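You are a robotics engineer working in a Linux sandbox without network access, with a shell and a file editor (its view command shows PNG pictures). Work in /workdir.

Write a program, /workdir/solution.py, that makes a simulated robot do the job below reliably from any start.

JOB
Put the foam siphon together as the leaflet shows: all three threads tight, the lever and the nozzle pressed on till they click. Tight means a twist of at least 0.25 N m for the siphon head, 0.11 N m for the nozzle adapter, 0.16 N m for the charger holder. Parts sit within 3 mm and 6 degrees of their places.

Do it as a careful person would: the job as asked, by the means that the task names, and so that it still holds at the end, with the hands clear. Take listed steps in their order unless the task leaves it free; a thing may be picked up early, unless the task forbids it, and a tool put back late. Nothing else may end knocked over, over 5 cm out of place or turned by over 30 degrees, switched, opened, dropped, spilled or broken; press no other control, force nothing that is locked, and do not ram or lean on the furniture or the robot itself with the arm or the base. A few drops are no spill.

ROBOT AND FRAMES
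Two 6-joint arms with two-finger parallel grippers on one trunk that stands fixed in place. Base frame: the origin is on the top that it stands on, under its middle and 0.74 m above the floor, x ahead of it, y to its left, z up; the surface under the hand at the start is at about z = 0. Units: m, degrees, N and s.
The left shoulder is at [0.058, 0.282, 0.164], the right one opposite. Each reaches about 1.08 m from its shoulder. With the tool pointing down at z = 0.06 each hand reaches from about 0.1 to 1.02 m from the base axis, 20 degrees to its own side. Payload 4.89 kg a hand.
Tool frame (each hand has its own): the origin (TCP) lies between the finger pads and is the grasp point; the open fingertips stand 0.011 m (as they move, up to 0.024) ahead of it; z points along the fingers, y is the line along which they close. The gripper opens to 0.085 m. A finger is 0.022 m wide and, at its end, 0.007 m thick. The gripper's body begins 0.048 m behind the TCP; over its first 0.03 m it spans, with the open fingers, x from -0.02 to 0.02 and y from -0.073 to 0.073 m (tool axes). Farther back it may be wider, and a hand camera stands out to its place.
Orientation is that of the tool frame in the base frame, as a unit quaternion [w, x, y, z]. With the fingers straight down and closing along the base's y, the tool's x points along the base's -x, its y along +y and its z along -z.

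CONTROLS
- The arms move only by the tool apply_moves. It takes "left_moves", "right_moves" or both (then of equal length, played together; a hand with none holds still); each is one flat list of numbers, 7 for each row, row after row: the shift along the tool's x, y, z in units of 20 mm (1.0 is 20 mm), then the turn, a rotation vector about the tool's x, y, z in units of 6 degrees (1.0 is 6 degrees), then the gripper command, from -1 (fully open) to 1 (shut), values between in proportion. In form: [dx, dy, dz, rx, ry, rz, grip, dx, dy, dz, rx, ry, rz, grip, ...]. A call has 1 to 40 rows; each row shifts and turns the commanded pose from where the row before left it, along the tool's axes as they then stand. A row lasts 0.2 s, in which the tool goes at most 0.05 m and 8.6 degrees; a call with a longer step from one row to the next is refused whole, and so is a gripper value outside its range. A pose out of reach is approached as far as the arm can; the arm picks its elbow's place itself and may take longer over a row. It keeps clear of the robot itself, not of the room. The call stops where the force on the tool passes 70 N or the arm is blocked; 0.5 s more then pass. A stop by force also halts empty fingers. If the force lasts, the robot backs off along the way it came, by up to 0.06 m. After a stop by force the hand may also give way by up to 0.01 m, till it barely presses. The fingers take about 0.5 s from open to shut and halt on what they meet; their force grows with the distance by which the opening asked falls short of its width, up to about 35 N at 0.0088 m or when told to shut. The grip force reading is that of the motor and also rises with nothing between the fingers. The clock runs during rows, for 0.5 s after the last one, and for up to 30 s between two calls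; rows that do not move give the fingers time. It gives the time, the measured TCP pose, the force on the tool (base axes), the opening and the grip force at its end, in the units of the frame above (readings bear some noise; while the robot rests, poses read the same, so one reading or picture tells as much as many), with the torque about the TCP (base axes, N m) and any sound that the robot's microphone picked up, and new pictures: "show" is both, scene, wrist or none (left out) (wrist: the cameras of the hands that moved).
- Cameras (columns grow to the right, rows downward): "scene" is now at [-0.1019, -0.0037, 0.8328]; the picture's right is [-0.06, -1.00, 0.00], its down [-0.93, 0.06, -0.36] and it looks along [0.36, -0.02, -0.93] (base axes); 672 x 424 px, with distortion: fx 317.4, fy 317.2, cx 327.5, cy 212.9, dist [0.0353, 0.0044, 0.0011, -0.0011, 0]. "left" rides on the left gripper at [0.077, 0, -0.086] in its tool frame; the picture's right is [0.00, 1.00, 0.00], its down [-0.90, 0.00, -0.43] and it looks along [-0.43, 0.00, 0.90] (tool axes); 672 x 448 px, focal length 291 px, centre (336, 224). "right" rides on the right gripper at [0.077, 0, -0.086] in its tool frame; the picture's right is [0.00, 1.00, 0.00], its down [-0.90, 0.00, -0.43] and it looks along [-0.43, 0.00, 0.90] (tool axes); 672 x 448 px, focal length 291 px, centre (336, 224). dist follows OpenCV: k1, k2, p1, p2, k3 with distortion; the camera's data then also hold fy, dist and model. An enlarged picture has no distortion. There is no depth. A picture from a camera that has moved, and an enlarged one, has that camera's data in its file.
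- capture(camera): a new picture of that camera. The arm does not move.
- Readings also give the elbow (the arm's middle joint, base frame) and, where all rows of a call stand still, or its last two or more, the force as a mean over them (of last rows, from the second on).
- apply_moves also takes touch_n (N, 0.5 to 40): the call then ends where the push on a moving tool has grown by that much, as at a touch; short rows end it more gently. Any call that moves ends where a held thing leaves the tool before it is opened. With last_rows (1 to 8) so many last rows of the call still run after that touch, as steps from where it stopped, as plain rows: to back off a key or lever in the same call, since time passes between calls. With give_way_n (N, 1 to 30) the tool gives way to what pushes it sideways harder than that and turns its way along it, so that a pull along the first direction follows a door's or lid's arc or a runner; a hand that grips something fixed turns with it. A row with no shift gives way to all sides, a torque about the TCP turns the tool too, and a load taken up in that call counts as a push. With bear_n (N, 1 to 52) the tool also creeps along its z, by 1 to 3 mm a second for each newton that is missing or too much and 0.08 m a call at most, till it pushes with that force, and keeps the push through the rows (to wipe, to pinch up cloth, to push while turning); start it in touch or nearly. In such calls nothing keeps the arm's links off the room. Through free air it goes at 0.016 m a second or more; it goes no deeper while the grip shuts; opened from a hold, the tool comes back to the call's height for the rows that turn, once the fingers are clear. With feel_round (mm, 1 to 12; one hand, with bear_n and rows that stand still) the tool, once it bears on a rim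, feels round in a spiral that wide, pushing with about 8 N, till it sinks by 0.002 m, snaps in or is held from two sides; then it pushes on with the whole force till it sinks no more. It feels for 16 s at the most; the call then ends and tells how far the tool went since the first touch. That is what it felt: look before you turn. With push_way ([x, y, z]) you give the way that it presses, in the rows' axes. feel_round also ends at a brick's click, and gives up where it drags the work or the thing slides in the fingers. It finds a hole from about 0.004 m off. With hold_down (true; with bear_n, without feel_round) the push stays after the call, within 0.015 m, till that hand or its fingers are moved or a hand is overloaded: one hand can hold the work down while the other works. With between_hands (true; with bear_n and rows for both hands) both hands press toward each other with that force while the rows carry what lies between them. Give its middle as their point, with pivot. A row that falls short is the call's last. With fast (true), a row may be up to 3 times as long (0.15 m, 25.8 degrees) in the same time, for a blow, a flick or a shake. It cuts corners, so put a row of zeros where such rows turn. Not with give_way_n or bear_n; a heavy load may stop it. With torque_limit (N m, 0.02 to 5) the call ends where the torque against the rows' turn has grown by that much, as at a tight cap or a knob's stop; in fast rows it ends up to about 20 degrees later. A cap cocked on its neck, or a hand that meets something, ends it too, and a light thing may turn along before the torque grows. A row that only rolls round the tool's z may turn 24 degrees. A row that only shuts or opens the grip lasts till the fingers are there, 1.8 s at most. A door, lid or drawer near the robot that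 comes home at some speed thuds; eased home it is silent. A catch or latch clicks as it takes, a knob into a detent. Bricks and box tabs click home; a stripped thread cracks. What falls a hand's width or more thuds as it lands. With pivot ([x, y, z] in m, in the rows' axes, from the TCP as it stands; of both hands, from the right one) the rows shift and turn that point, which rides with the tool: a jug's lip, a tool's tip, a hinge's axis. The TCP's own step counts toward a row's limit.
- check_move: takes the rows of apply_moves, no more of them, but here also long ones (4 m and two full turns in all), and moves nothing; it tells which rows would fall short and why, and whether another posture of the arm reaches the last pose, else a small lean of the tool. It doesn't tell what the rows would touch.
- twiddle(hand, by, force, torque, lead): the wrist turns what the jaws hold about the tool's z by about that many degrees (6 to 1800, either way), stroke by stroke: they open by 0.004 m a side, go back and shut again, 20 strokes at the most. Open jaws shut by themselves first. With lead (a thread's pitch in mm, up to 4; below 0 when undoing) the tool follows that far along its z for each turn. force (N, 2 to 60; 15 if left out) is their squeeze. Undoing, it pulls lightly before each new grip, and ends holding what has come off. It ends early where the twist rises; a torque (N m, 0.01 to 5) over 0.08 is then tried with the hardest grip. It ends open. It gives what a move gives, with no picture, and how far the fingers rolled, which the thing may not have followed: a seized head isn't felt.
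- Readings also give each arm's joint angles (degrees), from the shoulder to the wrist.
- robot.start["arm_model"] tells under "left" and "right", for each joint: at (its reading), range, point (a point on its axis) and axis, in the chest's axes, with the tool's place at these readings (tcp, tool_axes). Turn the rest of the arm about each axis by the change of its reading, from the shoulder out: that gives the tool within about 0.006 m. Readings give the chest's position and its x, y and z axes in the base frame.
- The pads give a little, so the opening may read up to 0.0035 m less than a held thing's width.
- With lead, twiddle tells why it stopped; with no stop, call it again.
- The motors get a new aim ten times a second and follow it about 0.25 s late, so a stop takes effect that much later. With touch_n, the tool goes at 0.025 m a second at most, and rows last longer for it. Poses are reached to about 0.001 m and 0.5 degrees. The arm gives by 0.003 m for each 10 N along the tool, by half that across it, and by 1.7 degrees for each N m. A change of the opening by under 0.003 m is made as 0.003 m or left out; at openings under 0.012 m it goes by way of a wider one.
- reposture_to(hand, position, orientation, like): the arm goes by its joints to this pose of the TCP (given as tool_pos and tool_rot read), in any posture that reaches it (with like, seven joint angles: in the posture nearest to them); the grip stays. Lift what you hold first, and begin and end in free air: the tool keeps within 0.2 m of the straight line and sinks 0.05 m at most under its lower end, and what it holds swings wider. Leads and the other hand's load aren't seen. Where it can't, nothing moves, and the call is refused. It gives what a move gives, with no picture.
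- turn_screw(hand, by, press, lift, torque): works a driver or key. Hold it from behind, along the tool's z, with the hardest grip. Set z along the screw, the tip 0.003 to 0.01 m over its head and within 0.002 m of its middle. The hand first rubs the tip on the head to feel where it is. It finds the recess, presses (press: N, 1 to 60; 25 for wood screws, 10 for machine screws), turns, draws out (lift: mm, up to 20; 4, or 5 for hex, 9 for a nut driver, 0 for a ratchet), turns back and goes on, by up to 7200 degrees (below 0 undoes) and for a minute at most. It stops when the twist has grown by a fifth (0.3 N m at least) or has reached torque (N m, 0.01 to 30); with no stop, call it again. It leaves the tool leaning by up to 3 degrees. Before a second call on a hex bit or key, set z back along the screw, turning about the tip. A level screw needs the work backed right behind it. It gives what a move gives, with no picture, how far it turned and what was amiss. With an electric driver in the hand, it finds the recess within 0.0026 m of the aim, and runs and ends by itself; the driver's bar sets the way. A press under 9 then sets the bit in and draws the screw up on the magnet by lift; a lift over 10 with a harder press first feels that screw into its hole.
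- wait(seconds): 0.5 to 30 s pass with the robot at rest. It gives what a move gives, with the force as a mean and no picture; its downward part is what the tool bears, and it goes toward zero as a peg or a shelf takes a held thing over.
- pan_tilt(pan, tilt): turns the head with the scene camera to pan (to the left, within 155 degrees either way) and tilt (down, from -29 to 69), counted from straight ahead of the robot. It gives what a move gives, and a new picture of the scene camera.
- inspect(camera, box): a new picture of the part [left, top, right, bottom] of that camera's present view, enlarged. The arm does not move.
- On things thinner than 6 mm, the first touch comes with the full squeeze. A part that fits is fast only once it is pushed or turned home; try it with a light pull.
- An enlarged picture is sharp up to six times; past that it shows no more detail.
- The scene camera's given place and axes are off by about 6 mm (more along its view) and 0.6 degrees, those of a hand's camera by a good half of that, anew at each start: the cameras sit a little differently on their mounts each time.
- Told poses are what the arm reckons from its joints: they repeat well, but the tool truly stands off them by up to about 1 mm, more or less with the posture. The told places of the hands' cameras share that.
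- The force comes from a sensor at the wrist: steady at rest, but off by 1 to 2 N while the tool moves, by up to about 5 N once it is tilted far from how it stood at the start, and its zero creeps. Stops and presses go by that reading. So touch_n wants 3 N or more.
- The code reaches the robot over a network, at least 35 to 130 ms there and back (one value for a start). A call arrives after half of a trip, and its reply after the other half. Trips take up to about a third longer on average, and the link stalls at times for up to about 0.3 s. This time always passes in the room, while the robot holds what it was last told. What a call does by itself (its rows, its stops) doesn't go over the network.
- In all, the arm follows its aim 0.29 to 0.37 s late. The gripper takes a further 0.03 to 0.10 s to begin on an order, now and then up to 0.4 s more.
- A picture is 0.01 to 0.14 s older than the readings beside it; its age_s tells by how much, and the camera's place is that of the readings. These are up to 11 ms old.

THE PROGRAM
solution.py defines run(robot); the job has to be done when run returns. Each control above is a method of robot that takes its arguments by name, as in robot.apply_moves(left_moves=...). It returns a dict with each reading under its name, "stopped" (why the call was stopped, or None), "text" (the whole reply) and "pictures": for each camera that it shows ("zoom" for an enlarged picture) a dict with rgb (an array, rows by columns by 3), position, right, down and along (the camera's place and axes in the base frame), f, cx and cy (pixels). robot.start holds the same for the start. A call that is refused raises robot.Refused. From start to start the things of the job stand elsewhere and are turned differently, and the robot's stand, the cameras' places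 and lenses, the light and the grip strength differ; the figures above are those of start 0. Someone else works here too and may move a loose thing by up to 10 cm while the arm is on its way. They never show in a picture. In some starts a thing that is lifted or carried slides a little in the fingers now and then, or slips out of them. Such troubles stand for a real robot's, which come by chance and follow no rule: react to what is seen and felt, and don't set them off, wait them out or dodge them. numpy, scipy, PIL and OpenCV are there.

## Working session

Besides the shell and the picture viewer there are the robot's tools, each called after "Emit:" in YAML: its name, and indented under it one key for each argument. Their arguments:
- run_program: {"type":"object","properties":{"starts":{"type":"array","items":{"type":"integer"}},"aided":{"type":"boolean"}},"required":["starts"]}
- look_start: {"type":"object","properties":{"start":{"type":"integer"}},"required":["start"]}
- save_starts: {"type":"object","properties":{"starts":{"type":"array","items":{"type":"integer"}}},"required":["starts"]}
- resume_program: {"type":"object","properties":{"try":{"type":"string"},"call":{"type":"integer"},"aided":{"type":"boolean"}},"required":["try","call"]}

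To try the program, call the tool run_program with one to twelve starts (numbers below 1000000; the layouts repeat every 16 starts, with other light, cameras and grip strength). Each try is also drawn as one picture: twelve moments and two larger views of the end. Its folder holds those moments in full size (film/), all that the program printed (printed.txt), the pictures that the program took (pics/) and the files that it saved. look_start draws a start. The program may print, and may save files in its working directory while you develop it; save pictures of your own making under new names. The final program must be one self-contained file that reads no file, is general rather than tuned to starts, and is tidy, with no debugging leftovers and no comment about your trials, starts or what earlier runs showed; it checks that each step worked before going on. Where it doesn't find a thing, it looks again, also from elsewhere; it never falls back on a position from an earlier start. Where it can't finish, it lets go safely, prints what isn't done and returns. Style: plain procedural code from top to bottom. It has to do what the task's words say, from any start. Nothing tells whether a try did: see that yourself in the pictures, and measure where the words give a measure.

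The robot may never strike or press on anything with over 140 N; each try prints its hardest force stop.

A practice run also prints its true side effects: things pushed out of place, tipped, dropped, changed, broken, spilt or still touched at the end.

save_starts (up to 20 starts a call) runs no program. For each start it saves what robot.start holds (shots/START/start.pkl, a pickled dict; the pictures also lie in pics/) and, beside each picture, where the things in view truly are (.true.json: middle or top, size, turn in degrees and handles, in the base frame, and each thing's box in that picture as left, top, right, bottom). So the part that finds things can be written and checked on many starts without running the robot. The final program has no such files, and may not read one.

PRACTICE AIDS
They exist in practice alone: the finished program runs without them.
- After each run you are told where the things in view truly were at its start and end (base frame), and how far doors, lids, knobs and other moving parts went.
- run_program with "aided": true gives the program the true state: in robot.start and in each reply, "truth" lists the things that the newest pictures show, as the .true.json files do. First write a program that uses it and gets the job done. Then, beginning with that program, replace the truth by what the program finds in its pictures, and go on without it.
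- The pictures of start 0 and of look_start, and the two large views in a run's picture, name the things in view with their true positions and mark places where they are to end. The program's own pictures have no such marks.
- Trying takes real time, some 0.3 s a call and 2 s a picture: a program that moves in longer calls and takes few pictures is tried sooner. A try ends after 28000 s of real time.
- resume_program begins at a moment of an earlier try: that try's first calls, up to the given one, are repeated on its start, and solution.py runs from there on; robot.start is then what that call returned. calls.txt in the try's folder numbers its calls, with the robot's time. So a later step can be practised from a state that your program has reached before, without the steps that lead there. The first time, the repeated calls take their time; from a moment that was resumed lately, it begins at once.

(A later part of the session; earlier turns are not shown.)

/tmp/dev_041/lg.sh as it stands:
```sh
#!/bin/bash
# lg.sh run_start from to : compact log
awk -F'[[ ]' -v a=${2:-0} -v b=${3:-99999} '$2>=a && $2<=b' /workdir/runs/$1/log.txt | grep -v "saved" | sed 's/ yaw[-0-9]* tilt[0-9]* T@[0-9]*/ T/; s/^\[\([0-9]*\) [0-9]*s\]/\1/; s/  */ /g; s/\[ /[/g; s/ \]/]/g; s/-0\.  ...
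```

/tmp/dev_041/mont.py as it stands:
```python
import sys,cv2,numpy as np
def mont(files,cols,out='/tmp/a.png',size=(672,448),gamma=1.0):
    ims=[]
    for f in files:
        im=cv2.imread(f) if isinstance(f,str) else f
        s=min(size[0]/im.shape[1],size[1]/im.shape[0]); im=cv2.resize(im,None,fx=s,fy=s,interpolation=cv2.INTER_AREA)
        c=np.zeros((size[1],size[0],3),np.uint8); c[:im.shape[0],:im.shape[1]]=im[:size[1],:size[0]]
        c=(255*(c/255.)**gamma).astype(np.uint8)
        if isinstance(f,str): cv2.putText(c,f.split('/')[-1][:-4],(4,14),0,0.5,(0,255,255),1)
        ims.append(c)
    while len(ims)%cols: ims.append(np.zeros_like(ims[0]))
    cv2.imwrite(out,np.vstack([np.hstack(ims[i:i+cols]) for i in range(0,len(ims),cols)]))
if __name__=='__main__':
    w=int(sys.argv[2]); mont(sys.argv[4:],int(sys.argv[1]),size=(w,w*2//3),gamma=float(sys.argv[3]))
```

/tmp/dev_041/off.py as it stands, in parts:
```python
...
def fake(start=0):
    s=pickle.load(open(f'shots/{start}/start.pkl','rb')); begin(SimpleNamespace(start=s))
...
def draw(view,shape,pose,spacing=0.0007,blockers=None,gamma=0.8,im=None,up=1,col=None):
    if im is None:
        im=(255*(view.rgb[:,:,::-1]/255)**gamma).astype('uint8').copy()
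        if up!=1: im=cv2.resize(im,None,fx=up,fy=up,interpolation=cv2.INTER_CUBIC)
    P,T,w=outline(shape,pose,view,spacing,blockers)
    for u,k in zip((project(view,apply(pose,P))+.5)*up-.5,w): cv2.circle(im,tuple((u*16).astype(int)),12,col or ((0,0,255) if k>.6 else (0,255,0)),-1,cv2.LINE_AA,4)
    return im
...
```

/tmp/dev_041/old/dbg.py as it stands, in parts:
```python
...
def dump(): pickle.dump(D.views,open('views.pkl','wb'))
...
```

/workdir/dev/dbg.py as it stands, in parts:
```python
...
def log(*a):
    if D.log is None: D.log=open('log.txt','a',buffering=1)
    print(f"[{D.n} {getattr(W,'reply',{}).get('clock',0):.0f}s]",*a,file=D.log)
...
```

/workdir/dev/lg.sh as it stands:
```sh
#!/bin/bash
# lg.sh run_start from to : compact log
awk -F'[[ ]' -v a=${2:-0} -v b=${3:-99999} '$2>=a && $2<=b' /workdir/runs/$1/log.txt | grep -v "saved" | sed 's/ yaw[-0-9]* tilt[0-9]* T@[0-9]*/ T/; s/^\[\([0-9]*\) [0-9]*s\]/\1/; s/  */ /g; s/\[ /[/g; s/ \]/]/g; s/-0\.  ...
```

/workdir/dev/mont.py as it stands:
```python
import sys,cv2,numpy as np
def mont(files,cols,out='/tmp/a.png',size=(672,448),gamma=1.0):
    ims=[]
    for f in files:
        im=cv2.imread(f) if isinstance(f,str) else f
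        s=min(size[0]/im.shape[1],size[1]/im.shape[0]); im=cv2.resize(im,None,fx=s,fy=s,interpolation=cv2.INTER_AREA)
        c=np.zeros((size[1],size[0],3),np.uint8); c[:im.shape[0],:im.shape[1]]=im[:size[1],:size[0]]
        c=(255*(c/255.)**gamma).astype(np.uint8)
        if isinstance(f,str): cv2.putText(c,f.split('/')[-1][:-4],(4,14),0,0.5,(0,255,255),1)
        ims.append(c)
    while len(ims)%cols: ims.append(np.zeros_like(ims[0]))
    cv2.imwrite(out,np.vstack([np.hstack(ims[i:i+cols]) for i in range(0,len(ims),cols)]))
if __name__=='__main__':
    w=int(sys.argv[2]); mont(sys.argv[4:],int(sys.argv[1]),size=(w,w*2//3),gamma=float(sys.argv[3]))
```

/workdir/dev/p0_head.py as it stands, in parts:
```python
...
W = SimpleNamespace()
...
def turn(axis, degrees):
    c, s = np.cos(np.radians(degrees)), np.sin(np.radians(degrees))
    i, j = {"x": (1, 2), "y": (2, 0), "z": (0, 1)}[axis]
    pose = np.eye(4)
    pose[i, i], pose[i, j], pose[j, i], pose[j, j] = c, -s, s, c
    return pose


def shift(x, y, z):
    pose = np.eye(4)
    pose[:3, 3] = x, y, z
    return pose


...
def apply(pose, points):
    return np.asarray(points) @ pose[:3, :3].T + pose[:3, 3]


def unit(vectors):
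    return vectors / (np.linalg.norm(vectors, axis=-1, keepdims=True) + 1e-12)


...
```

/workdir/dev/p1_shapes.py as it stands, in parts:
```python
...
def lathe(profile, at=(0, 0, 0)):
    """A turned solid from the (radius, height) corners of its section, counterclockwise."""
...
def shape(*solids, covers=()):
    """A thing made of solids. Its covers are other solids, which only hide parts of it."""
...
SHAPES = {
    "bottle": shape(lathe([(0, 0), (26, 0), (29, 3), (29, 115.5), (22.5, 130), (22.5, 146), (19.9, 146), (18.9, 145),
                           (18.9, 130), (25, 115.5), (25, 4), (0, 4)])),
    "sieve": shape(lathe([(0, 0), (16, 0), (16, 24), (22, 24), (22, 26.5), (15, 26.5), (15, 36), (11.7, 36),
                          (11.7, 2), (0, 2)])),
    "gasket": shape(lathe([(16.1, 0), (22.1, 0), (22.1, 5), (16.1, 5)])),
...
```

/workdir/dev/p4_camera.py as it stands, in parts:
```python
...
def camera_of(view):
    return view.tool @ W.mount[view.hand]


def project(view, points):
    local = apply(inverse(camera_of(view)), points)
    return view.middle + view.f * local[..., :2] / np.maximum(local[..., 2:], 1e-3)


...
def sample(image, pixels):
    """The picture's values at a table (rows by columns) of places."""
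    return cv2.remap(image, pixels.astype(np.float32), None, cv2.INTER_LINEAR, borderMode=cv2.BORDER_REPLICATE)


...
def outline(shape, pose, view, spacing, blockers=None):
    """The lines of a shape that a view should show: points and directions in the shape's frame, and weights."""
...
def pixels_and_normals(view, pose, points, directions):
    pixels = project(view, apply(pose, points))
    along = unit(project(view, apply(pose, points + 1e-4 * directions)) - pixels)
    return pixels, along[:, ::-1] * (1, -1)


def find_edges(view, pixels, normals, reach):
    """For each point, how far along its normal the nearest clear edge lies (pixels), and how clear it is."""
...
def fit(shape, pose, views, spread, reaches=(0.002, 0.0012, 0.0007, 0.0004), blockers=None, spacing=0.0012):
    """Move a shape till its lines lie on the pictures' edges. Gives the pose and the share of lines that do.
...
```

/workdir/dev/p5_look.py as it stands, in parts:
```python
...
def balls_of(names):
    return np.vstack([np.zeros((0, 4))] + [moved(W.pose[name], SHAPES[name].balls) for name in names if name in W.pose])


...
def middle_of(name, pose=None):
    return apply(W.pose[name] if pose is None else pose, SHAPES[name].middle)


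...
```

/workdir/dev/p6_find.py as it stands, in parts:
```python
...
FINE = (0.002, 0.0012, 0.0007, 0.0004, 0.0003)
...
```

```bash
cd /workdir; cat > dev/flip.py <<'EOF'
exec(open('/workdir/dev/off.py').read())
import os
def dataset():
    f='dev/cache/close.pkl'
    if not os.path.exists(f):
        out=[]
        for d in sorted(glob.glob('runs/04[469]_start*')):
            if not os.path.exists(d+'/views.pkl'): continue
            for n,tag,pose,built,mount,vs in pickle.load(open(d+'/views.pkl','rb')):
                if tag[0] in('close','hover','load','meet') and tag[1] in('holder','nozzle'): out.append((d[5:],n,tag,pose,mount,vs))
        pickle.dump(out,open(f,'wb'))
    return pickle.load(open(f,'rb'))
def dec(vs):
    for v in vs: v.rgb=cv2.imdecode(v.rgb,1)
    return vs
def flipped(name,pose):
    m=SHAPES[name].middle; return pose@shift(*m)@turn('x',180)@shift(*-m)
EOF
cat > /tmp/t.py <<'EOF'
exec(open('/workdir/dev/flip.py').read())
fake(0)
for run,n,tag,pose,mount,vs in dataset():
    if tag[0]!='close' or (run=='049_start17' and n>730): continue
    name=tag[1]; W.pose,W.mount=pose,mount; dec(vs); B=balls_of(set(pose)-{name})
    r=[]
    for p in (pose[name],flipped(name,pose[name])):
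        best=max((fit(SHAPES[name],p@shift(0,0,dz),vs,(0.003,0.003,0.003,8,8,8),(0.003,*FINE[:3]),B) for dz in(-.003,0,.003)),key=lambda x:x[1])
        r.append(best[1])
    cs=[float(unit(camera_of(v)[:3,3]-middle_of(name))@pose[name][:3,2]) for v in vs]
    print(run,n,name,np.round(r,2),round(r[0]-r[1],2),np.round(cs,2))
EOF
export OMP_NUM_THREADS=1; python3 /tmp/t.py | sort -k3,3 -s
```

```text
044_start0 497 holder [0.76 0.66] 0.11 [-0.27  0.51]
044_start3 504 holder [0.68 0.55] 0.14 [0.43 0.65]
044_start4 478 holder [0.75 0.59] 0.16 [ 0.6 -0.2]
044_start4 496 holder [0.68 0.6 ] 0.09 [-0.11  0.22]
044_start5 490 holder [0.82 0.78] 0.04 [-0.09 -0.71]
046_start10 525 holder [0.72 0.61] 0.11 [0.27 0.32]
046_start11 548 holder [0.66 0.63] 0.02 [0.28 0.27]
046_start12 511 holder [0.76 0.6 ] 0.16 [ 0.48 -0.2 ]
046_start13 563 holder [0.65 0.64] 0.01 [ 0.21 -0.51]
046_start6 498 holder [0.75 0.63] 0.12 [-0.31  0.31]
046_start7 492 holder [0.72 0.66] 0.05 [-0.48  0.18]
046_start8 667 holder [0.72 0.61] 0.11 [ 0.48 -0.12]
049_start15 538 holder [0.8  0.63] 0.17 [-0.15 -0.07]
049_start16 487 holder [0.78 0.62] 0.16 [-0.28  0.35]
049_start17 704 holder [0.71 0.54] 0.17 [-0.28  0.43]
049_start18 519 holder [0.64 0.64] 0.01 [ 0.54 -0.17]
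049_start18 575 holder [0.7  0.69] 0.01 [0.85 0.96]
049_start18 619 holder [0.8  0.79] 0.01 [0.86 0.96]
049_start18 664 holder [0.77 0.76] 0.01 [0.85 0.96]
049_start18 709 holder [0.76 0.75] 0.01 [0.85 0.96]
049_start18 754 holder [0.77 0.78] -0.01 [-0.85 -0.95]
049_start18 809 holder [0.67 0.61] 0.06 [0.96 0.65]
049_start19 564 holder [0.65 0.61] 0.04 [-0.12  0.55]
049_start19 573 holder [0.66 0.61] 0.05 [-0.11  0.56]
049_start19 583 holder [0.66 0.6 ] 0.06 [-0.09  0.57]
049_start19 594 holder [0.71 0.71] -0.0 [-0.13  0.57]
049_start19 653 holder [0.79 0.73] 0.06 [0.96 0.62]
049_start19 697 holder [0.79 0.79] 0.0 [-0.87 -0.88]
049_start20 478 holder [0.71 0.65] 0.06 [ 0.09 -0.44]
049_start20 498 holder [0.76 0.6 ] 0.16 [ 0.53 -0.21]
049_start21 582 holder [0.87 0.74] 0.13 [-0.18  0.02]
049_start21 603 holder [0.7  0.57] 0.13 [0.05 0.34]
049_start24 528 holder [0.76 0.61] 0.15 [ 0.54 -0.18]
049_start25 494 holder [0.68 0.56] 0.13 [0.78 0.64]
049_start26 528 holder [0.66 0.58] 0.08 [ 0.28 -0.28]
049_start27 556 holder [0.75 0.66] 0.08 [0.29 0.28]
044_start0 588 nozzle [0.88 0.63] 0.25 [0.55 0.23]
044_start0 609 nozzle [0.8  0.69] 0.12 [ 0.24 -0.33]
044_start3 592 nozzle [0.83 0.65] 0.19 [-0.47 -0.48]
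044_start3 610 nozzle [0.91 0.68] 0.23 [-0.01 -0.51]
044_start3 641 nozzle [0.07 0.03] 0.04 [0.69 0.99]
044_start3 649 nozzle [0.02 0.02] 0.0 [0.56 0.36]
044_start3 665 nozzle [0.87 0.64] 0.23 [-0.22  0.33]
044_start4 589 nozzle [0.76 0.58] 0.18 [0.39 0.4 ]
044_start5 579 nozzle [0.94 0.66] 0.28 [0.74 0.65]
046_start10 620 nozzle [0.86 0.65] 0.21 [ 0.44 -0.31]
046_start10 653 nozzle [0.48 0.45] 0.04 [-0.01  0.37]
046_start10 661 nozzle [0.49 0.45] 0.04 [0.41 0.51]
046_start10 668 nozzle [0.48 0.43] 0.05 [0.42 0.51]
046_start10 675 nozzle [0.47 0.44] 0.03 [0.41 0.5 ]
046_start10 683 nozzle [0.49 0.44] 0.05 [0.41 0.51]
046_start11 640 nozzle [0.92 0.68] 0.25 [ 0.58 -0.07]
046_start11 660 nozzle [0.02 0.02] 0.0 [0.31 0.6 ]
046_start11 667 nozzle [0.03 0.03] 0.0 [0.37 0.21]
046_start11 686 nozzle [0.94 0.72] 0.22 [-0.1  0.5]
046_start12 603 nozzle [0.87 0.67] 0.2 [0.28 0.28]
046_start13 655 nozzle [0.87 0.65] 0.21 [-0.51  0.09]
046_start6 591 nozzle [0.64 0.6 ] 0.04 [ 0.15 -0.56]
046_start7 586 nozzle [0.9  0.68] 0.22 [-0.5   0.27]
046_start8 759 nozzle [0.73 0.61] 0.12 [-0.11  0.48]
049_start15 641 nozzle [0.77 0.67] 0.1 [0.17 0.  ]
049_start16 580 nozzle [0.9  0.68] 0.22 [0.56 0.24]
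049_start16 598 nozzle [0.9  0.69] 0.21 [-0.    0.45]
049_start18 889 nozzle [0.82 0.65] 0.17 [-0.41  0.21]
049_start19 798 nozzle [0.9  0.69] 0.21 [0.46 0.36]
049_start20 588 nozzle [0.87 0.66] 0.2 [0.38 0.39]
049_start21 711 nozzle [0.9  0.65] 0.25 [0.57 0.34]
049_start24 624 nozzle [0.87 0.62] 0.26 [ 0.48 -0.25]
049_start25 587 nozzle [0.85 0.64] 0.21 [0.78 0.41]
049_start26 622 nozzle [0.84 0.63] 0.21 [ 0.44 -0.29]
049_start27 650 nozzle [0.89 0.65] 0.24 [ 0.58 -0.15]
```

```bash
cd /workdir; cat > /tmp/t.py <<'EOF'
exec(open('/workdir/dev/flip.py').read())
fake(0); files=[]
for run,n,tag,pose,mount,vs in dataset():
    if (run,n) not in (('049_start18',619),('049_start19',564),('046_start11',548)) or tag[0]!='close': continue
    name=tag[1]; W.pose,W.mount=pose,mount; dec(vs); B=balls_of(set(pose)-{name})
    p=pose[name] if run=='046_start11' else flipped(name,pose[name])
    best=max((fit(SHAPES[name],p@shift(0,0,dz),vs,(0.003,0.003,0.003,8,8,8),(0.003,*FINE[:3]),B) for dz in(-.003,0,.003)),key=lambda x:x[1])
    for v in vs:
        im=draw(v,SHAPES[name],best[0],0.002,B,gamma=0.55); c=project(v,middle_of(name)).astype(int); x=np.clip(c[0]-200,0,272); 
        f=f'/tmp/s/{run}_{n}_{len(files)}.png'; cv2.imwrite(f,im[24:424,x:x+400]); files.append(f)
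os.system('python3 dev/mont.py 3 480 1 '+' '.join(files))
EOF
python3 /tmp/t.py
```

```text
(no output)
```

View /tmp/a.png

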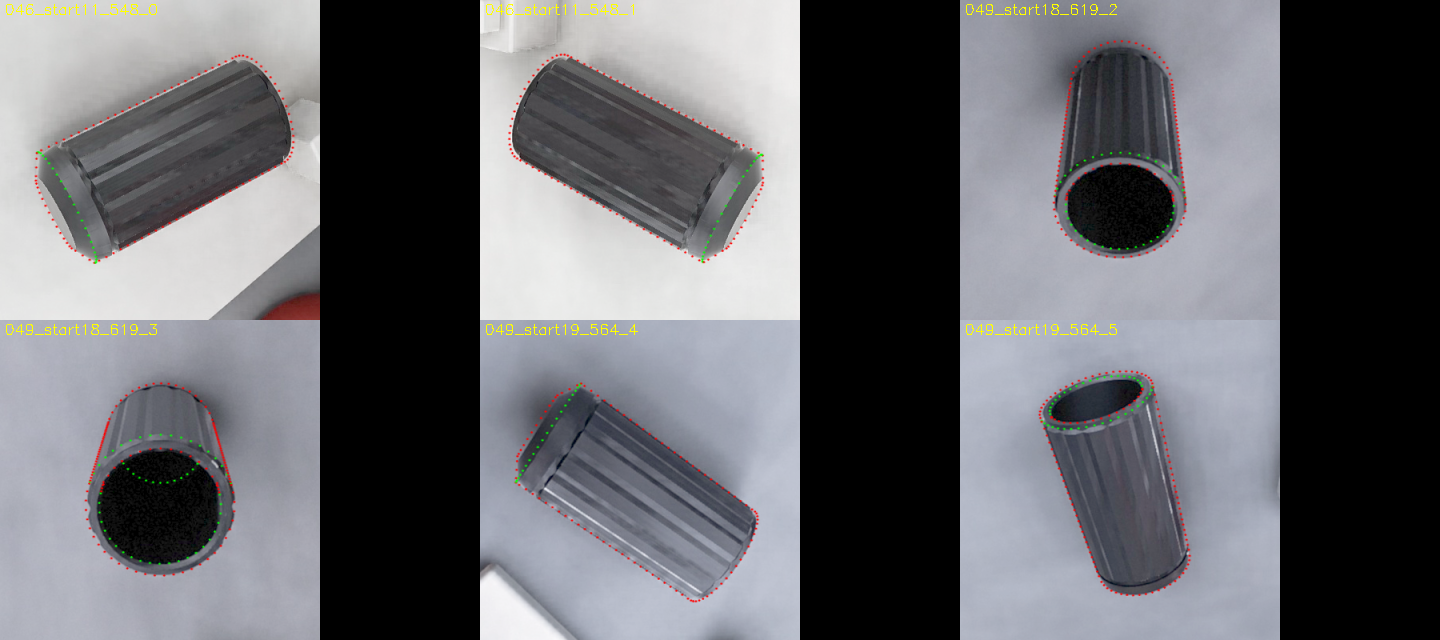

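```bash
cd /workdir; cat > /tmp/t.py <<'EOF'
exec(open('/workdir/dev/flip.py').read())
fake(0)
WRONG={('049_start18',n) for n in(519,575,619,664,709)}|{('049_start19',n) for n in (564,573,583,594,653)}
S=[]
for run,n,tag,pose,mount,vs in dataset():
    if tag!=('close','holder') or (run=='049_start17' and n>730) or n==809: continue
    dec(vs); p=flipped('holder',pose['holder']) if (run,n) in WRONG else pose['holder']
    W.pose=pose
    S.append([run,n,p,mount,vs,balls_of(set(pose)-{'holder'})])
def build(d):
    p=SimpleNamespace(**d)
    return SimpleNamespace(solids=[lathe([(p.ri,0),(p.r0,0),(p.rb,p.z0),(p.rb,p.z1),(p.R,p.z1+p.dz),(p.R,p.z2),(p.r2,p.H),(0,p.H),(0,56),(p.ri,56)])],covers=(),size=.06)
def score(sh,reach,sub):
    a=t=0
    for run,n,pose,mount,views,B in sub:
        W.mount=mount
        for v in views:
            P,T,w=outline(sh,pose,v,.0012)
            u,nn=pixels_and_normals(v,pose,P,T); win=reach*v.f/np.linalg.norm(camera_of(v)[:3,3]-pose[:3,3])
            o,c=find_edges(v,u,nn,2*win); a+=(w*c/(1+(o/win)**2)).sum(); t+=w.sum()
    return a/t
d=dict(ri=12.2,r0=13.7,rb=14.5,z0=1,z1=51,R=14.8,dz=.5,z2=56.5,r2=9.8,H=60)
sub=S[::2]
for step,reach in ((.5,.0004),(.3,.0003),(.2,.0002),(.1,.00015)):
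    for s in sub:
        W.mount=s[3]; s[2]=fit(build(d),s[2],s[4],(.003,)*3+(5,5,5),(.002,.001,reach*2,reach*1.5),s[5])[0]
    best=score(build(d),reach,sub)
    for k in d:
        for sg in (1,-1):
            for it in range(4):
                e=dict(d); e[k]=round(d[k]+sg*step,2)
                if e['dz']<0 or e['z0']<=0: break
                s=score(build(e),reach,sub)
                if s<=best+1e-4: break
                d,best=e,s
    print(d,best,flush=True)
sh=build(d)
for run,n,p,mount,vs,B in S:
    W.mount=mount; r=[]
    for q in (p,flipped('holder',p)):
        r.append(max(fit(sh,q@shift(0,0,dz),vs,(0.003,0.003,0.003,8,8,8),(0.003,*FINE[:3]),B)[1] for dz in(-.003,0,.003)))
    print(run,n,np.round(r,2),round(r[0]-r[1],2))
EOF
export OMP_NUM_THREADS=1; time python3 /tmp/t.py
```

```text
{'ri': 12.7, 'r0': 13.7, 'rb': 14.5, 'z0': 1.5, 'z1': 52.0, 'R': 14.8, 'dz': 1.5, 'z2': 56.5, 'r2': 9.8, 'H': 60} 0.669460516183036
{'ri': 12.7, 'r0': 13.7, 'rb': 14.5, 'z0': 1.5, 'z1': 51.4, 'R': 14.5, 'dz': 1.5, 'z2': 56.8, 'r2': 9.2, 'H': 60} 0.6261788684741119
{'ri': 12.7, 'r0': 13.7, 'rb': 14.5, 'z0': 1.5, 'z1': 51.6, 'R': 14.5, 'dz': 1.5, 'z2': 56.8, 'r2': 9.2, 'H': 60} 0.5313423977113315
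{'ri': 12.7, 'r0': 13.7, 'rb': 14.6, 'z0': 1.8, 'z1': 51.6, 'R': 14.5, 'dz': 1.6, 'z2': 56.8, 'r2': 9.2, 'H': 59.9} 0.4683215341462264
044_start0 497 [0.88 0.72] 0.17
044_start3 504 [0.79 0.6 ] 0.19
044_start4 478 [0.77 0.64] 0.13
044_start4 496 [0.8  0.66] 0.13
044_start5 490 [0.84 0.72] 0.11
046_start10 525 [0.79 0.67] 0.12
046_start11 548 [0.91 0.73] 0.18
046_start12 511 [0.86 0.7 ] 0.16
046_start13 563 [0.83 0.73] 0.1
046_start6 498 [0.85 0.73] 0.12
046_start7 492 [0.82 0.62] 0.2
046_start8 667 [0.68 0.49] 0.19
049_start15 538 [0.84 0.6 ] 0.24
049_start16 487 [0.9  0.72] 0.18
049_start17 704 [0.79 0.5 ] 0.29
049_start18 519 [0.8  0.66] 0.14
049_start18 575 [0.69 0.71] -0.02
049_start18 619 [0.71 0.77] -0.06
049_start18 664 [0.71 0.7 ] 0.01
049_start18 709 [0.67 0.7 ] -0.03
049_start18 754 [0.72 0.73] -0.01
049_start19 564 [0.76 0.66] 0.1
049_start19 573 [0.76 0.66] 0.1
049_start19 583 [0.77 0.7 ] 0.07
049_start19 594 [0.85 0.77] 0.07
049_start19 653 [0.73 0.78] -0.05
049_start19 697 [0.77 0.65] 0.12
049_start20 478 [0.85 0.72] 0.14
049_start20 498 [0.81 0.66] 0.15
049_start21 582 [0.85 0.72] 0.13
049_start21 603 [0.75 0.6 ] 0.15
049_start24 528 [0.83 0.71] 0.13
049_start25 494 [0.75 0.63] 0.13
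049_start26 528 [0.8  0.68] 0.11
049_start27 556 [0.54 0.64] -0.09
real	0m23.769s
user	0m23.400s
sys	0m0.182s
```

```bash
cd /workdir; cat > /tmp/t.py <<'EOF'
exec(open('/workdir/dev/flip.py').read())
fake(0)
WRONG={('049_start18',n) for n in(519,575,619,664,709)}|{('049_start19',n) for n in (564,573,583,594,653)}
sh=shape(lathe([(12.6,0),(13.7,0),(14.5,1.5),(14.6,56.8),(9.4,60),(0,60),(0,56),(12.6,56)]))
ring = np.array([[turn("z", spin)[:3, 0] for spin in range(0, 360, 15)]])
def mouth(pose,view):
    facing = -pose[:3, 2] @ unit(camera_of(view)[:3, 3] - pose[:3, 3])
    if facing<0.05: return '-'
    bore, rim = (np.median(sample(view.rgb, project(view, apply(pose, radius * ring)))) for radius in (0.008, 0.0132))
    return f"f{facing:.2f} b{bore:.0f} r{rim:.0f} {np.log((rim+5)/(bore+5)):.2f}"
for run,n,tag,pose,mount,vs in dataset():
    if tag!=('close','holder') or (run=='049_start17' and n>730): continue
    dec(vs); p=flipped('holder',pose['holder']) if (run,n) in WRONG else pose['holder']
    W.pose=pose; W.mount=mount; B=balls_of(set(pose)-{'holder'})
    r=[max((fit(sh,q@shift(0,0,dz),vs,(0.003,0.003,0.003,8,8,8),(0.003,*FINE[:3]),B) for dz in(-.003,0,.003)),key=lambda x:x[1]) for q in (p,flipped('holder',p))]
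    print(run,n,round(r[0][1],2),round(r[1][1],2),'RIGHT',[mouth(r[0][0],v) for v in vs],'WRONG',[mouth(r[1][0],v) for v in vs])
EOF
export OMP_NUM_THREADS=1; time python3 /tmp/t.py | tr -d "'[]"
```

```text
044_start0 497 0.89 0.71 RIGHT f0.11 b3 r34 1.57, - WRONG -, f0.41 b26 r26 -0.02
044_start3 504 0.8 0.58 RIGHT -, - WRONG f0.30 b13 r16 0.18, f0.56 b9 r11 0.13
044_start4 478 0.77 0.65 RIGHT -, f0.08 b20 r74 1.14 WRONG f0.45 b39 r44 0.10, -
044_start4 496 0.78 0.65 RIGHT -, - WRONG -, f0.08 b28 r29 0.03
044_start5 490 0.79 0.75 RIGHT -, f0.61 b1 r29 1.73 WRONG -, -
046_start10 525 0.78 0.64 RIGHT -, - WRONG f0.14 b28 r32 0.10, f0.20 b30 r32 0.07
046_start11 548 0.88 0.7 RIGHT -, - WRONG f0.16 b40 r81 0.65, f0.14 b46 r64 0.30
046_start12 511 0.84 0.69 RIGHT -, - WRONG f0.38 b42 r44 0.06, -
046_start13 563 0.81 0.72 RIGHT -, f0.35 b2 r25 1.46 WRONG f0.11 b23 r27 0.13, -
046_start6 498 0.82 0.61 RIGHT f0.15 b4 r32 1.41, - WRONG -, f0.19 b35 r50 0.32
046_start7 492 0.73 0.63 RIGHT f0.32 b4 r66 2.06, - WRONG -, f0.06 b17 r26 0.34
046_start8 667 0.64 0.53 RIGHT -, - WRONG f0.37 b46 r60 0.26, -
049_start15 538 0.82 0.64 RIGHT -, - WRONG -, -
049_start16 487 0.9 0.71 RIGHT f0.12 b4 r28 1.30, - WRONG -, f0.23 b28 r33 0.14
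049_start17 704 0.73 0.54 RIGHT f0.12 b3 r50 1.92, - WRONG -, f0.31 b46 r52 0.11
049_start18 519 0.78 0.64 RIGHT f0.36 b3 r26 1.35, - WRONG -, -
049_start18 575 0.67 0.69 RIGHT f0.79 b0 r68 2.59, f0.94 b1 r38 1.97 WRONG -, -
049_start18 619 0.71 0.72 RIGHT f0.80 b1 r74 2.57, f0.94 b0 r45 2.21 WRONG -, -
049_start18 664 0.69 0.72 RIGHT f0.79 b1 r78 2.63, f0.94 b1 r46 2.13 WRONG -, -
049_start18 709 0.68 0.66 RIGHT f0.79 b0 r70 2.71, f0.94 b1 r42 2.05 WRONG -, -
049_start18 754 0.71 0.73 RIGHT f0.79 b1 r70 2.53, f0.93 b1 r50 2.21 WRONG -, -
049_start18 809 0.51 0.52 RIGHT -, - WRONG f0.95 b63 r72 0.13, f0.54 b134 r146 0.09
049_start19 564 0.74 0.67 RIGHT -, f0.37 b7 r49 1.50 WRONG -, -
049_start19 573 0.74 0.69 RIGHT -, f0.38 b8 r44 1.33 WRONG -, -
049_start19 583 0.74 0.7 RIGHT -, f0.38 b7 r44 1.42 WRONG -, -
049_start19 594 0.83 0.69 RIGHT -, f0.40 b8 r49 1.42 WRONG -, -
049_start19 653 0.7 0.75 RIGHT f0.94 b1 r60 2.38, f0.49 b1 r116 3.00 WRONG -, -
049_start19 697 0.73 0.8 RIGHT f0.81 b2 r33 1.77, f0.83 b2 r30 1.54 WRONG -, -
049_start20 478 0.85 0.7 RIGHT -, f0.27 b6 r69 1.95 WRONG -, -
049_start20 498 0.81 0.66 RIGHT -, - WRONG f0.43 b17 r18 0.04, -
049_start21 582 0.85 0.68 RIGHT -, - WRONG -, -
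049_start21 603 0.71 0.59 RIGHT -, - WRONG -, f0.23 b37 r46 0.19
049_start24 528 0.8 0.69 RIGHT -, f0.06 b16 r45 0.87 WRONG f0.38 b36 r42 0.12, -
049_start25 494 0.75 0.61 RIGHT -, - WRONG f0.74 b12 r14 0.08, f0.56 b16 r22 0.23
049_start26 528 0.76 0.66 RIGHT -, f0.11 b14 r68 1.38 WRONG f0.14 b39 r50 0.22, -
049_start27 556 0.84 0.68 RIGHT -, - WRONG f0.15 b42 r72 0.49, f0.14 b42 r60 0.32
real	0m10.668s
user	0m10.423s
sys	0m0.178s
```

```bash
cd /workdir; W=170 dev/lg.sh 049_start17 420 830 | grep -vE "stroke|seat|siphon [12]" | head -70; ls runs/049_start17 runs/049_start17/film
```

```text
424 load lever 0.61 0.72 [-1 -0.1 1.6 0 0.3 0.2] [363.9 -50.2 147.9] T[363 -50 149] yaw131 tilt119
426 meet lever 0.9 [-0.2 0 0.5 4.2 0.8 0.5] [364 -50.2 147.8] T[363 -50 149] yaw131 tilt119
432 load lever 0.58 0.53 [-1.3 0.5 1.5 0.9 -0.6 -0.1] [363.4 -50.1 148.4] T[363 -50 149] yaw131 tilt119
434 STOP stopped in row 9 (right hand): the held thing left the tool
435 load lever 0.15 0.19 [-0.1 0.1 -0.3 0.1 -1 -0.1] [296.1 -100.5 166.2] T[265 -16 16] yaw176 tilt90
435 TROUBLE add_part the lever has left the fingers
437 start lever 1
443 close lever [0 0 0 0 0 0 0] [296.1 -100.5 29.4] T[265 -16 16] yaw176 tilt90
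451 close lever [0 0 0 0 0 0 0] [296.1 -100.5 29.4] T[265 -16 16] yaw176 tilt90
467 close lever [0.76 0.76 0.54 0.48 0.45 0.45 0.42] [265.2 -15.8 16] T[265 -16 16] yaw176 tilt90
467 way left 1 45 4
470 hover lever 0.55 [0.5 0 0 0 0 -0.1] [265.2 -15.8 16] T[265 -16 16] yaw176 tilt90
475 load lever 0.58 0.59 [-0.7 -0.1 -0.2 0 0.9 0.1] [274.6 -56.8 58.3] T[274 -57 59] yaw-169 tilt90
480 load lever 0.42 0.44 [-12.3 0.3 5.4 0 40.5 -0.1] [250.3 122.3 179.8] T[249 122 179] yaw170 tilt54
482 meet lever 0.82 [1.2 0.2 0.1 0.2 3 -2.8] [250.4 122.4 179.7] T[249 122 179] yaw170 tilt54
488 load lever 0.64 0.71 [-2.9 0.3 0.5 0.6 6.8 -0.9] [250.4 122 179.2] T[250 122 179] yaw170 tilt54
488 plan lever right 0 True
500 load lever 0.54 0.67 [0.9 0.2 0.6 0.3 -3 -0.3] [324.5 109.9 234.7] T[324 110 235] yaw-86 tilt0
504 in lever [-0.1 0.3 34.7 -0.1 -0.2 -0.1]
517 HEARD snap
517 press 18 5.8 snap
524 start charger 0
531 close charger [0.77 0.67 0.33 0.32 0.3 0.25 0.23] [400.8 204 32.5] T[401 204 33] yaw72 tilt0
531 way right 0 0 18
534 hover charger 0.76 [0.2 0 0 0 0 0] [400.8 204 32.5] T[401 204 33] yaw72 tilt0
538 STOP stopped in row 4 (right hand): the held thing left the tool
539 load charger 0.01 0.25 [12.3 0.1 5 0 -39.4 0] [401.2 204.8 92.5] T[363 204 17] yaw115 tilt89
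539 TROUBLE add_part the charger has left the fingers
541 start charger 1
547 close charger [0.26 0.24 0.21 0.19 0.17 0.16 0.04] [401.2 204.8 32.5] T[363 203 16] yaw113 tilt92
554 close charger [0.28 0.22 0.19 0.19 0.17 0.17 0] [401.2 204.8 32.5] T[363 203 16] yaw113 tilt92
573 close charger [0.6 0.4 0.4 0.38 0.36 0.22 0.22] [363.7 202.6 16.3] T[363 203 16] yaw113 tilt92
573 way right -1 8 65
576 hover charger 0.58 [0.7 0.3 0 0 0 0.2] [363.7 202.6 16.3] T[363 203 16] yaw113 tilt92
581 load charger 0.36 0.72 [-1.7 -0.3 -2 0.7 9.1 -0.1] [370.7 208 75.9] T[370 209 77] yaw112 tilt95
584 laid charger [0.4 0.3 0]
594 close charger [0.69 0.51 0.5 0.48 0.38 0.27 0.27] [404.1 297.8 7.9] T[404 298 9] yaw-65 tilt92
594 way right 1 5 18
597 hover charger 0.63 [0.3 0.3 -0.1 0 0 0.2] [404.1 297.8 7.9] T[404 298 9] yaw-65 tilt92
602 load charger 0.46 0.47 [0.6 0.2 0.2 0 -0.9 -0.4] [409.3 295.6 67.3] T[409 296 68] yaw-64 tilt92
607 load charger 0.42 0.53 [0.3 0.4 0 0 -1 0.8] [222 -78.4 148.6] T[222 -78 149] yaw55 tilt36
609 meet charger 0.9 [0.2 -0.9 -0.4 -1.5 -0.4 0.1] [222 -78.5 148.8] T[222 -78 149] yaw55 tilt36
615 load charger 0.62 0.62 [0.3 -0.1 0 0.1 -0.3 0] [222.3 -78.4 148.7] T[222 -78 148] yaw55 tilt36
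615 plan charger left 0 True
616 HEARD thud, thud
616 STOP stopped in row 20 (left hand): the held thing left the tool
617 load charger 0.03 0.27 [10.7 0.1 4.4 0 -33.1 0] [346.7 42.2 261.7] T[222 158 20] yaw-105 tilt110
617 TROUBLE take_places the charger has left the fingers
617 TROUBLE add_part the charger has to be fetched again
619 start charger 2
625 close charger [0 0 0 0 0 0 0] [346.7 42.2 32.8] T[208 144 9] yaw-122 tilt92
633 close charger [0 0 0 0 0 0 0] [346.7 42.2 32.8] T[208 144 9] yaw-122 tilt92
651 close charger [0.79 0.79 0.59 0.59 0.54 0.5 0.28] [208.2 144.2 8] T[208 144 9] yaw-122 tilt92
651 way right 1 4 18
654 hover charger 0.59 [0.9 -0.2 -0.1 0 0 -0.2] [208.2 144.2 8] T[208 144 9] yaw-122 tilt92
659 load charger 0.49 0.5 [0.1 0.1 -0.1 0 -0.6 -0.3] [212.3 145.6 68] T[212 146 68] yaw-122 tilt92
665 load charger 0.6 0.6 [0 -0.1 0.1 0 0.3 -0.1] [313 -216.8 125.6] T[313 -217 125] yaw17 tilt47
667 meet charger 0.91 [-0.2 -0.3 -0.1 -0.1 0.2 -0.1] [313.1 -216.7 125.5] T[313 -217 125] yaw17 tilt47
673 load charger 0.63 0.64 [0.6 -0.1 0.3 0.1 -0.4 0] [313.8 -216.4 125.6] T[313 -217 125] yaw17 tilt47
673 plan charger left 0 True
685 load charger 0.63 0.63 [-0.1 -0.1 0 -0.1 0.3 0] [365.8 91.7 272.6] T[366 92 273] yaw-147 tilt1
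689 in charger [-0.4 -0.9 34.5 0 0.1 -0.1]
697 start holder 0
704 close holder [0.71 0.71 0.69 0.65 0.53 0.52 0.35] [132 87.2 14.8] T[131 87 15] yaw-27 tilt90
704 way right 1 4 30
707 hover holder 0.38 [0.5 0.3 -0.1 0 0.1 0.3] [132 87.2 14.8] T[131 87 15] yaw-27 tilt90
712 load holder 0.56 0.58 [-0.4 0.1 0.2 0 0.6 0.2] [131.5 91.4 74.3] T[130 91 75] yaw-74 tilt90
717 load holder 0.58 0.58 [-0.1 0.1 0.1 0 0.1 -0.2] [229.4 -162.1 145.2] T[230 -163 145] yaw-55 tilt44
719 meet holder 0.85 [0.2 0.9 -0.6 0.1 -0.2 0] [229.3 -162.2 145.1] T[230 -163 145] yaw-55 tilt44
725 load holder 0.48 0.48 [0.4 0.1 -0.2 0.1 -1.4 0] [230.2 -162.8 144.4] T[230 -163 144] yaw-54 tilt44
runs/049_start17:
calls.txt
film
film.png
log.txt
pics
printed.txt
solution.py
state_adapter.pkl
state_bottle.pkl
state_charger.pkl
state_gasket.pkl
state_head.pkl
state_holder.pkl
state_lever.pkl
state_sieve.pkl
state_valve.pkl
views.pkl

runs/049_start17/film:
00_0s.png
01_62s.png
02_180s.png
03_287s.png
04_554s.png
05_850s.png
06_1172s.png
07_1451s.png
08_1993s.png
09_2456s.png
10_3196s.png
11_3391s.png
```

```bash
cd /workdir; W=170 dev/lg.sh 049_start17 725 890 | head -30; python3 dev/mont.py 2 700 1 runs/049_start17/film/07* runs/049_start17/film/08* 
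```

```text
725 load holder 0.48 0.48 [0.4 0.1 -0.2 0.1 -1.4 0] [230.2 -162.8 144.4] T[230 -163 144] yaw-54 tilt44
725 plan holder left 320 True
726 MOVED nozzle [0.401, -0.177, 0.008] 725 [0.403, -0.228, 0.009] 90
726 HEARD thud
726 STOP stopped in row 11 (left hand): the held thing left the tool
727 MOVED nozzle [0.403, -0.228, 0.009] 726 [0.398, -0.237, 0.008] 90
727 load holder 0.13 0.27 [11.3 0 5.7 0 -32.9 0] [304.8 -99.7 332.8] T[558 -247 23] yaw-174 tilt109
727 TROUBLE take_places the holder has left the fingers
727 TROUBLE add_part the holder has to be fetched again
728 MOVED nozzle [0.398, -0.237, 0.008] 727 [0.374, -0.272, 0.008] 90
730 start holder 1
736 close holder [0 0 0 0 0 0 0] [304.8 -99.7 41.5] T[625 -235 15] yaw-158 tilt90
743 close holder [0.01 0 0 0 0 0 0] [304.8 -99.7 41.5] T[625 -235 15] yaw-158 tilt90
775 close holder [0.13 0.12 0.11 0.1 0.09 0.05 0.05] [369.4 -276.2 12.1] T[625 -235 15] yaw-158 tilt90
790 close holder [0.09 0.08 0.07 0.05 0.04 0.02 0.02] [338.2 -264.3 13.6] T[625 -235 15] yaw-158 tilt90
805 close holder [0.09 0.08 0.06 0.06 0.06 0.04 0.02] [197.3 -287.2 30] T[625 -235 15] yaw-158 tilt90
809 close holder [0.15 0.14 0.08 0.07 0.07 0.07 0.03] [366.8 -275.9 5.5] T[625 -235 15] yaw-158 tilt90
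809 TROUBLE add_part the holder is nowhere to be seen
811 start holder 2
828 close holder [0.06 0.04 0.04 0.04 0.04 0.02 0.01] [356.4 -286.8 8.8] T[625 -235 15] yaw-158 tilt90
848 close holder [0.13 0.12 0.08 0.07 0.07 0.07 0.06] [195.1 -291.4 32.7] T[625 -235 15] yaw-158 tilt90
852 close holder [0.16 0.11 0.1 0.09 0.08 0.08 0.06] [362 -274.1 7.8] T[625 -235 15] yaw-158 tilt90
868 close holder [0.13 0.12 0.11 0.1 0.08 0.08 0.06] [368.9 -276 12.1] T[625 -235 15] yaw-158 tilt90
883 close holder [0.17 0.14 0.13 0.12 0.11 0.09 0.07] [196.8 -308.5 26.2] T[625 -235 15] yaw-158 tilt90
883 TROUBLE add_part the holder is nowhere to be seen
885 start holder 3
```

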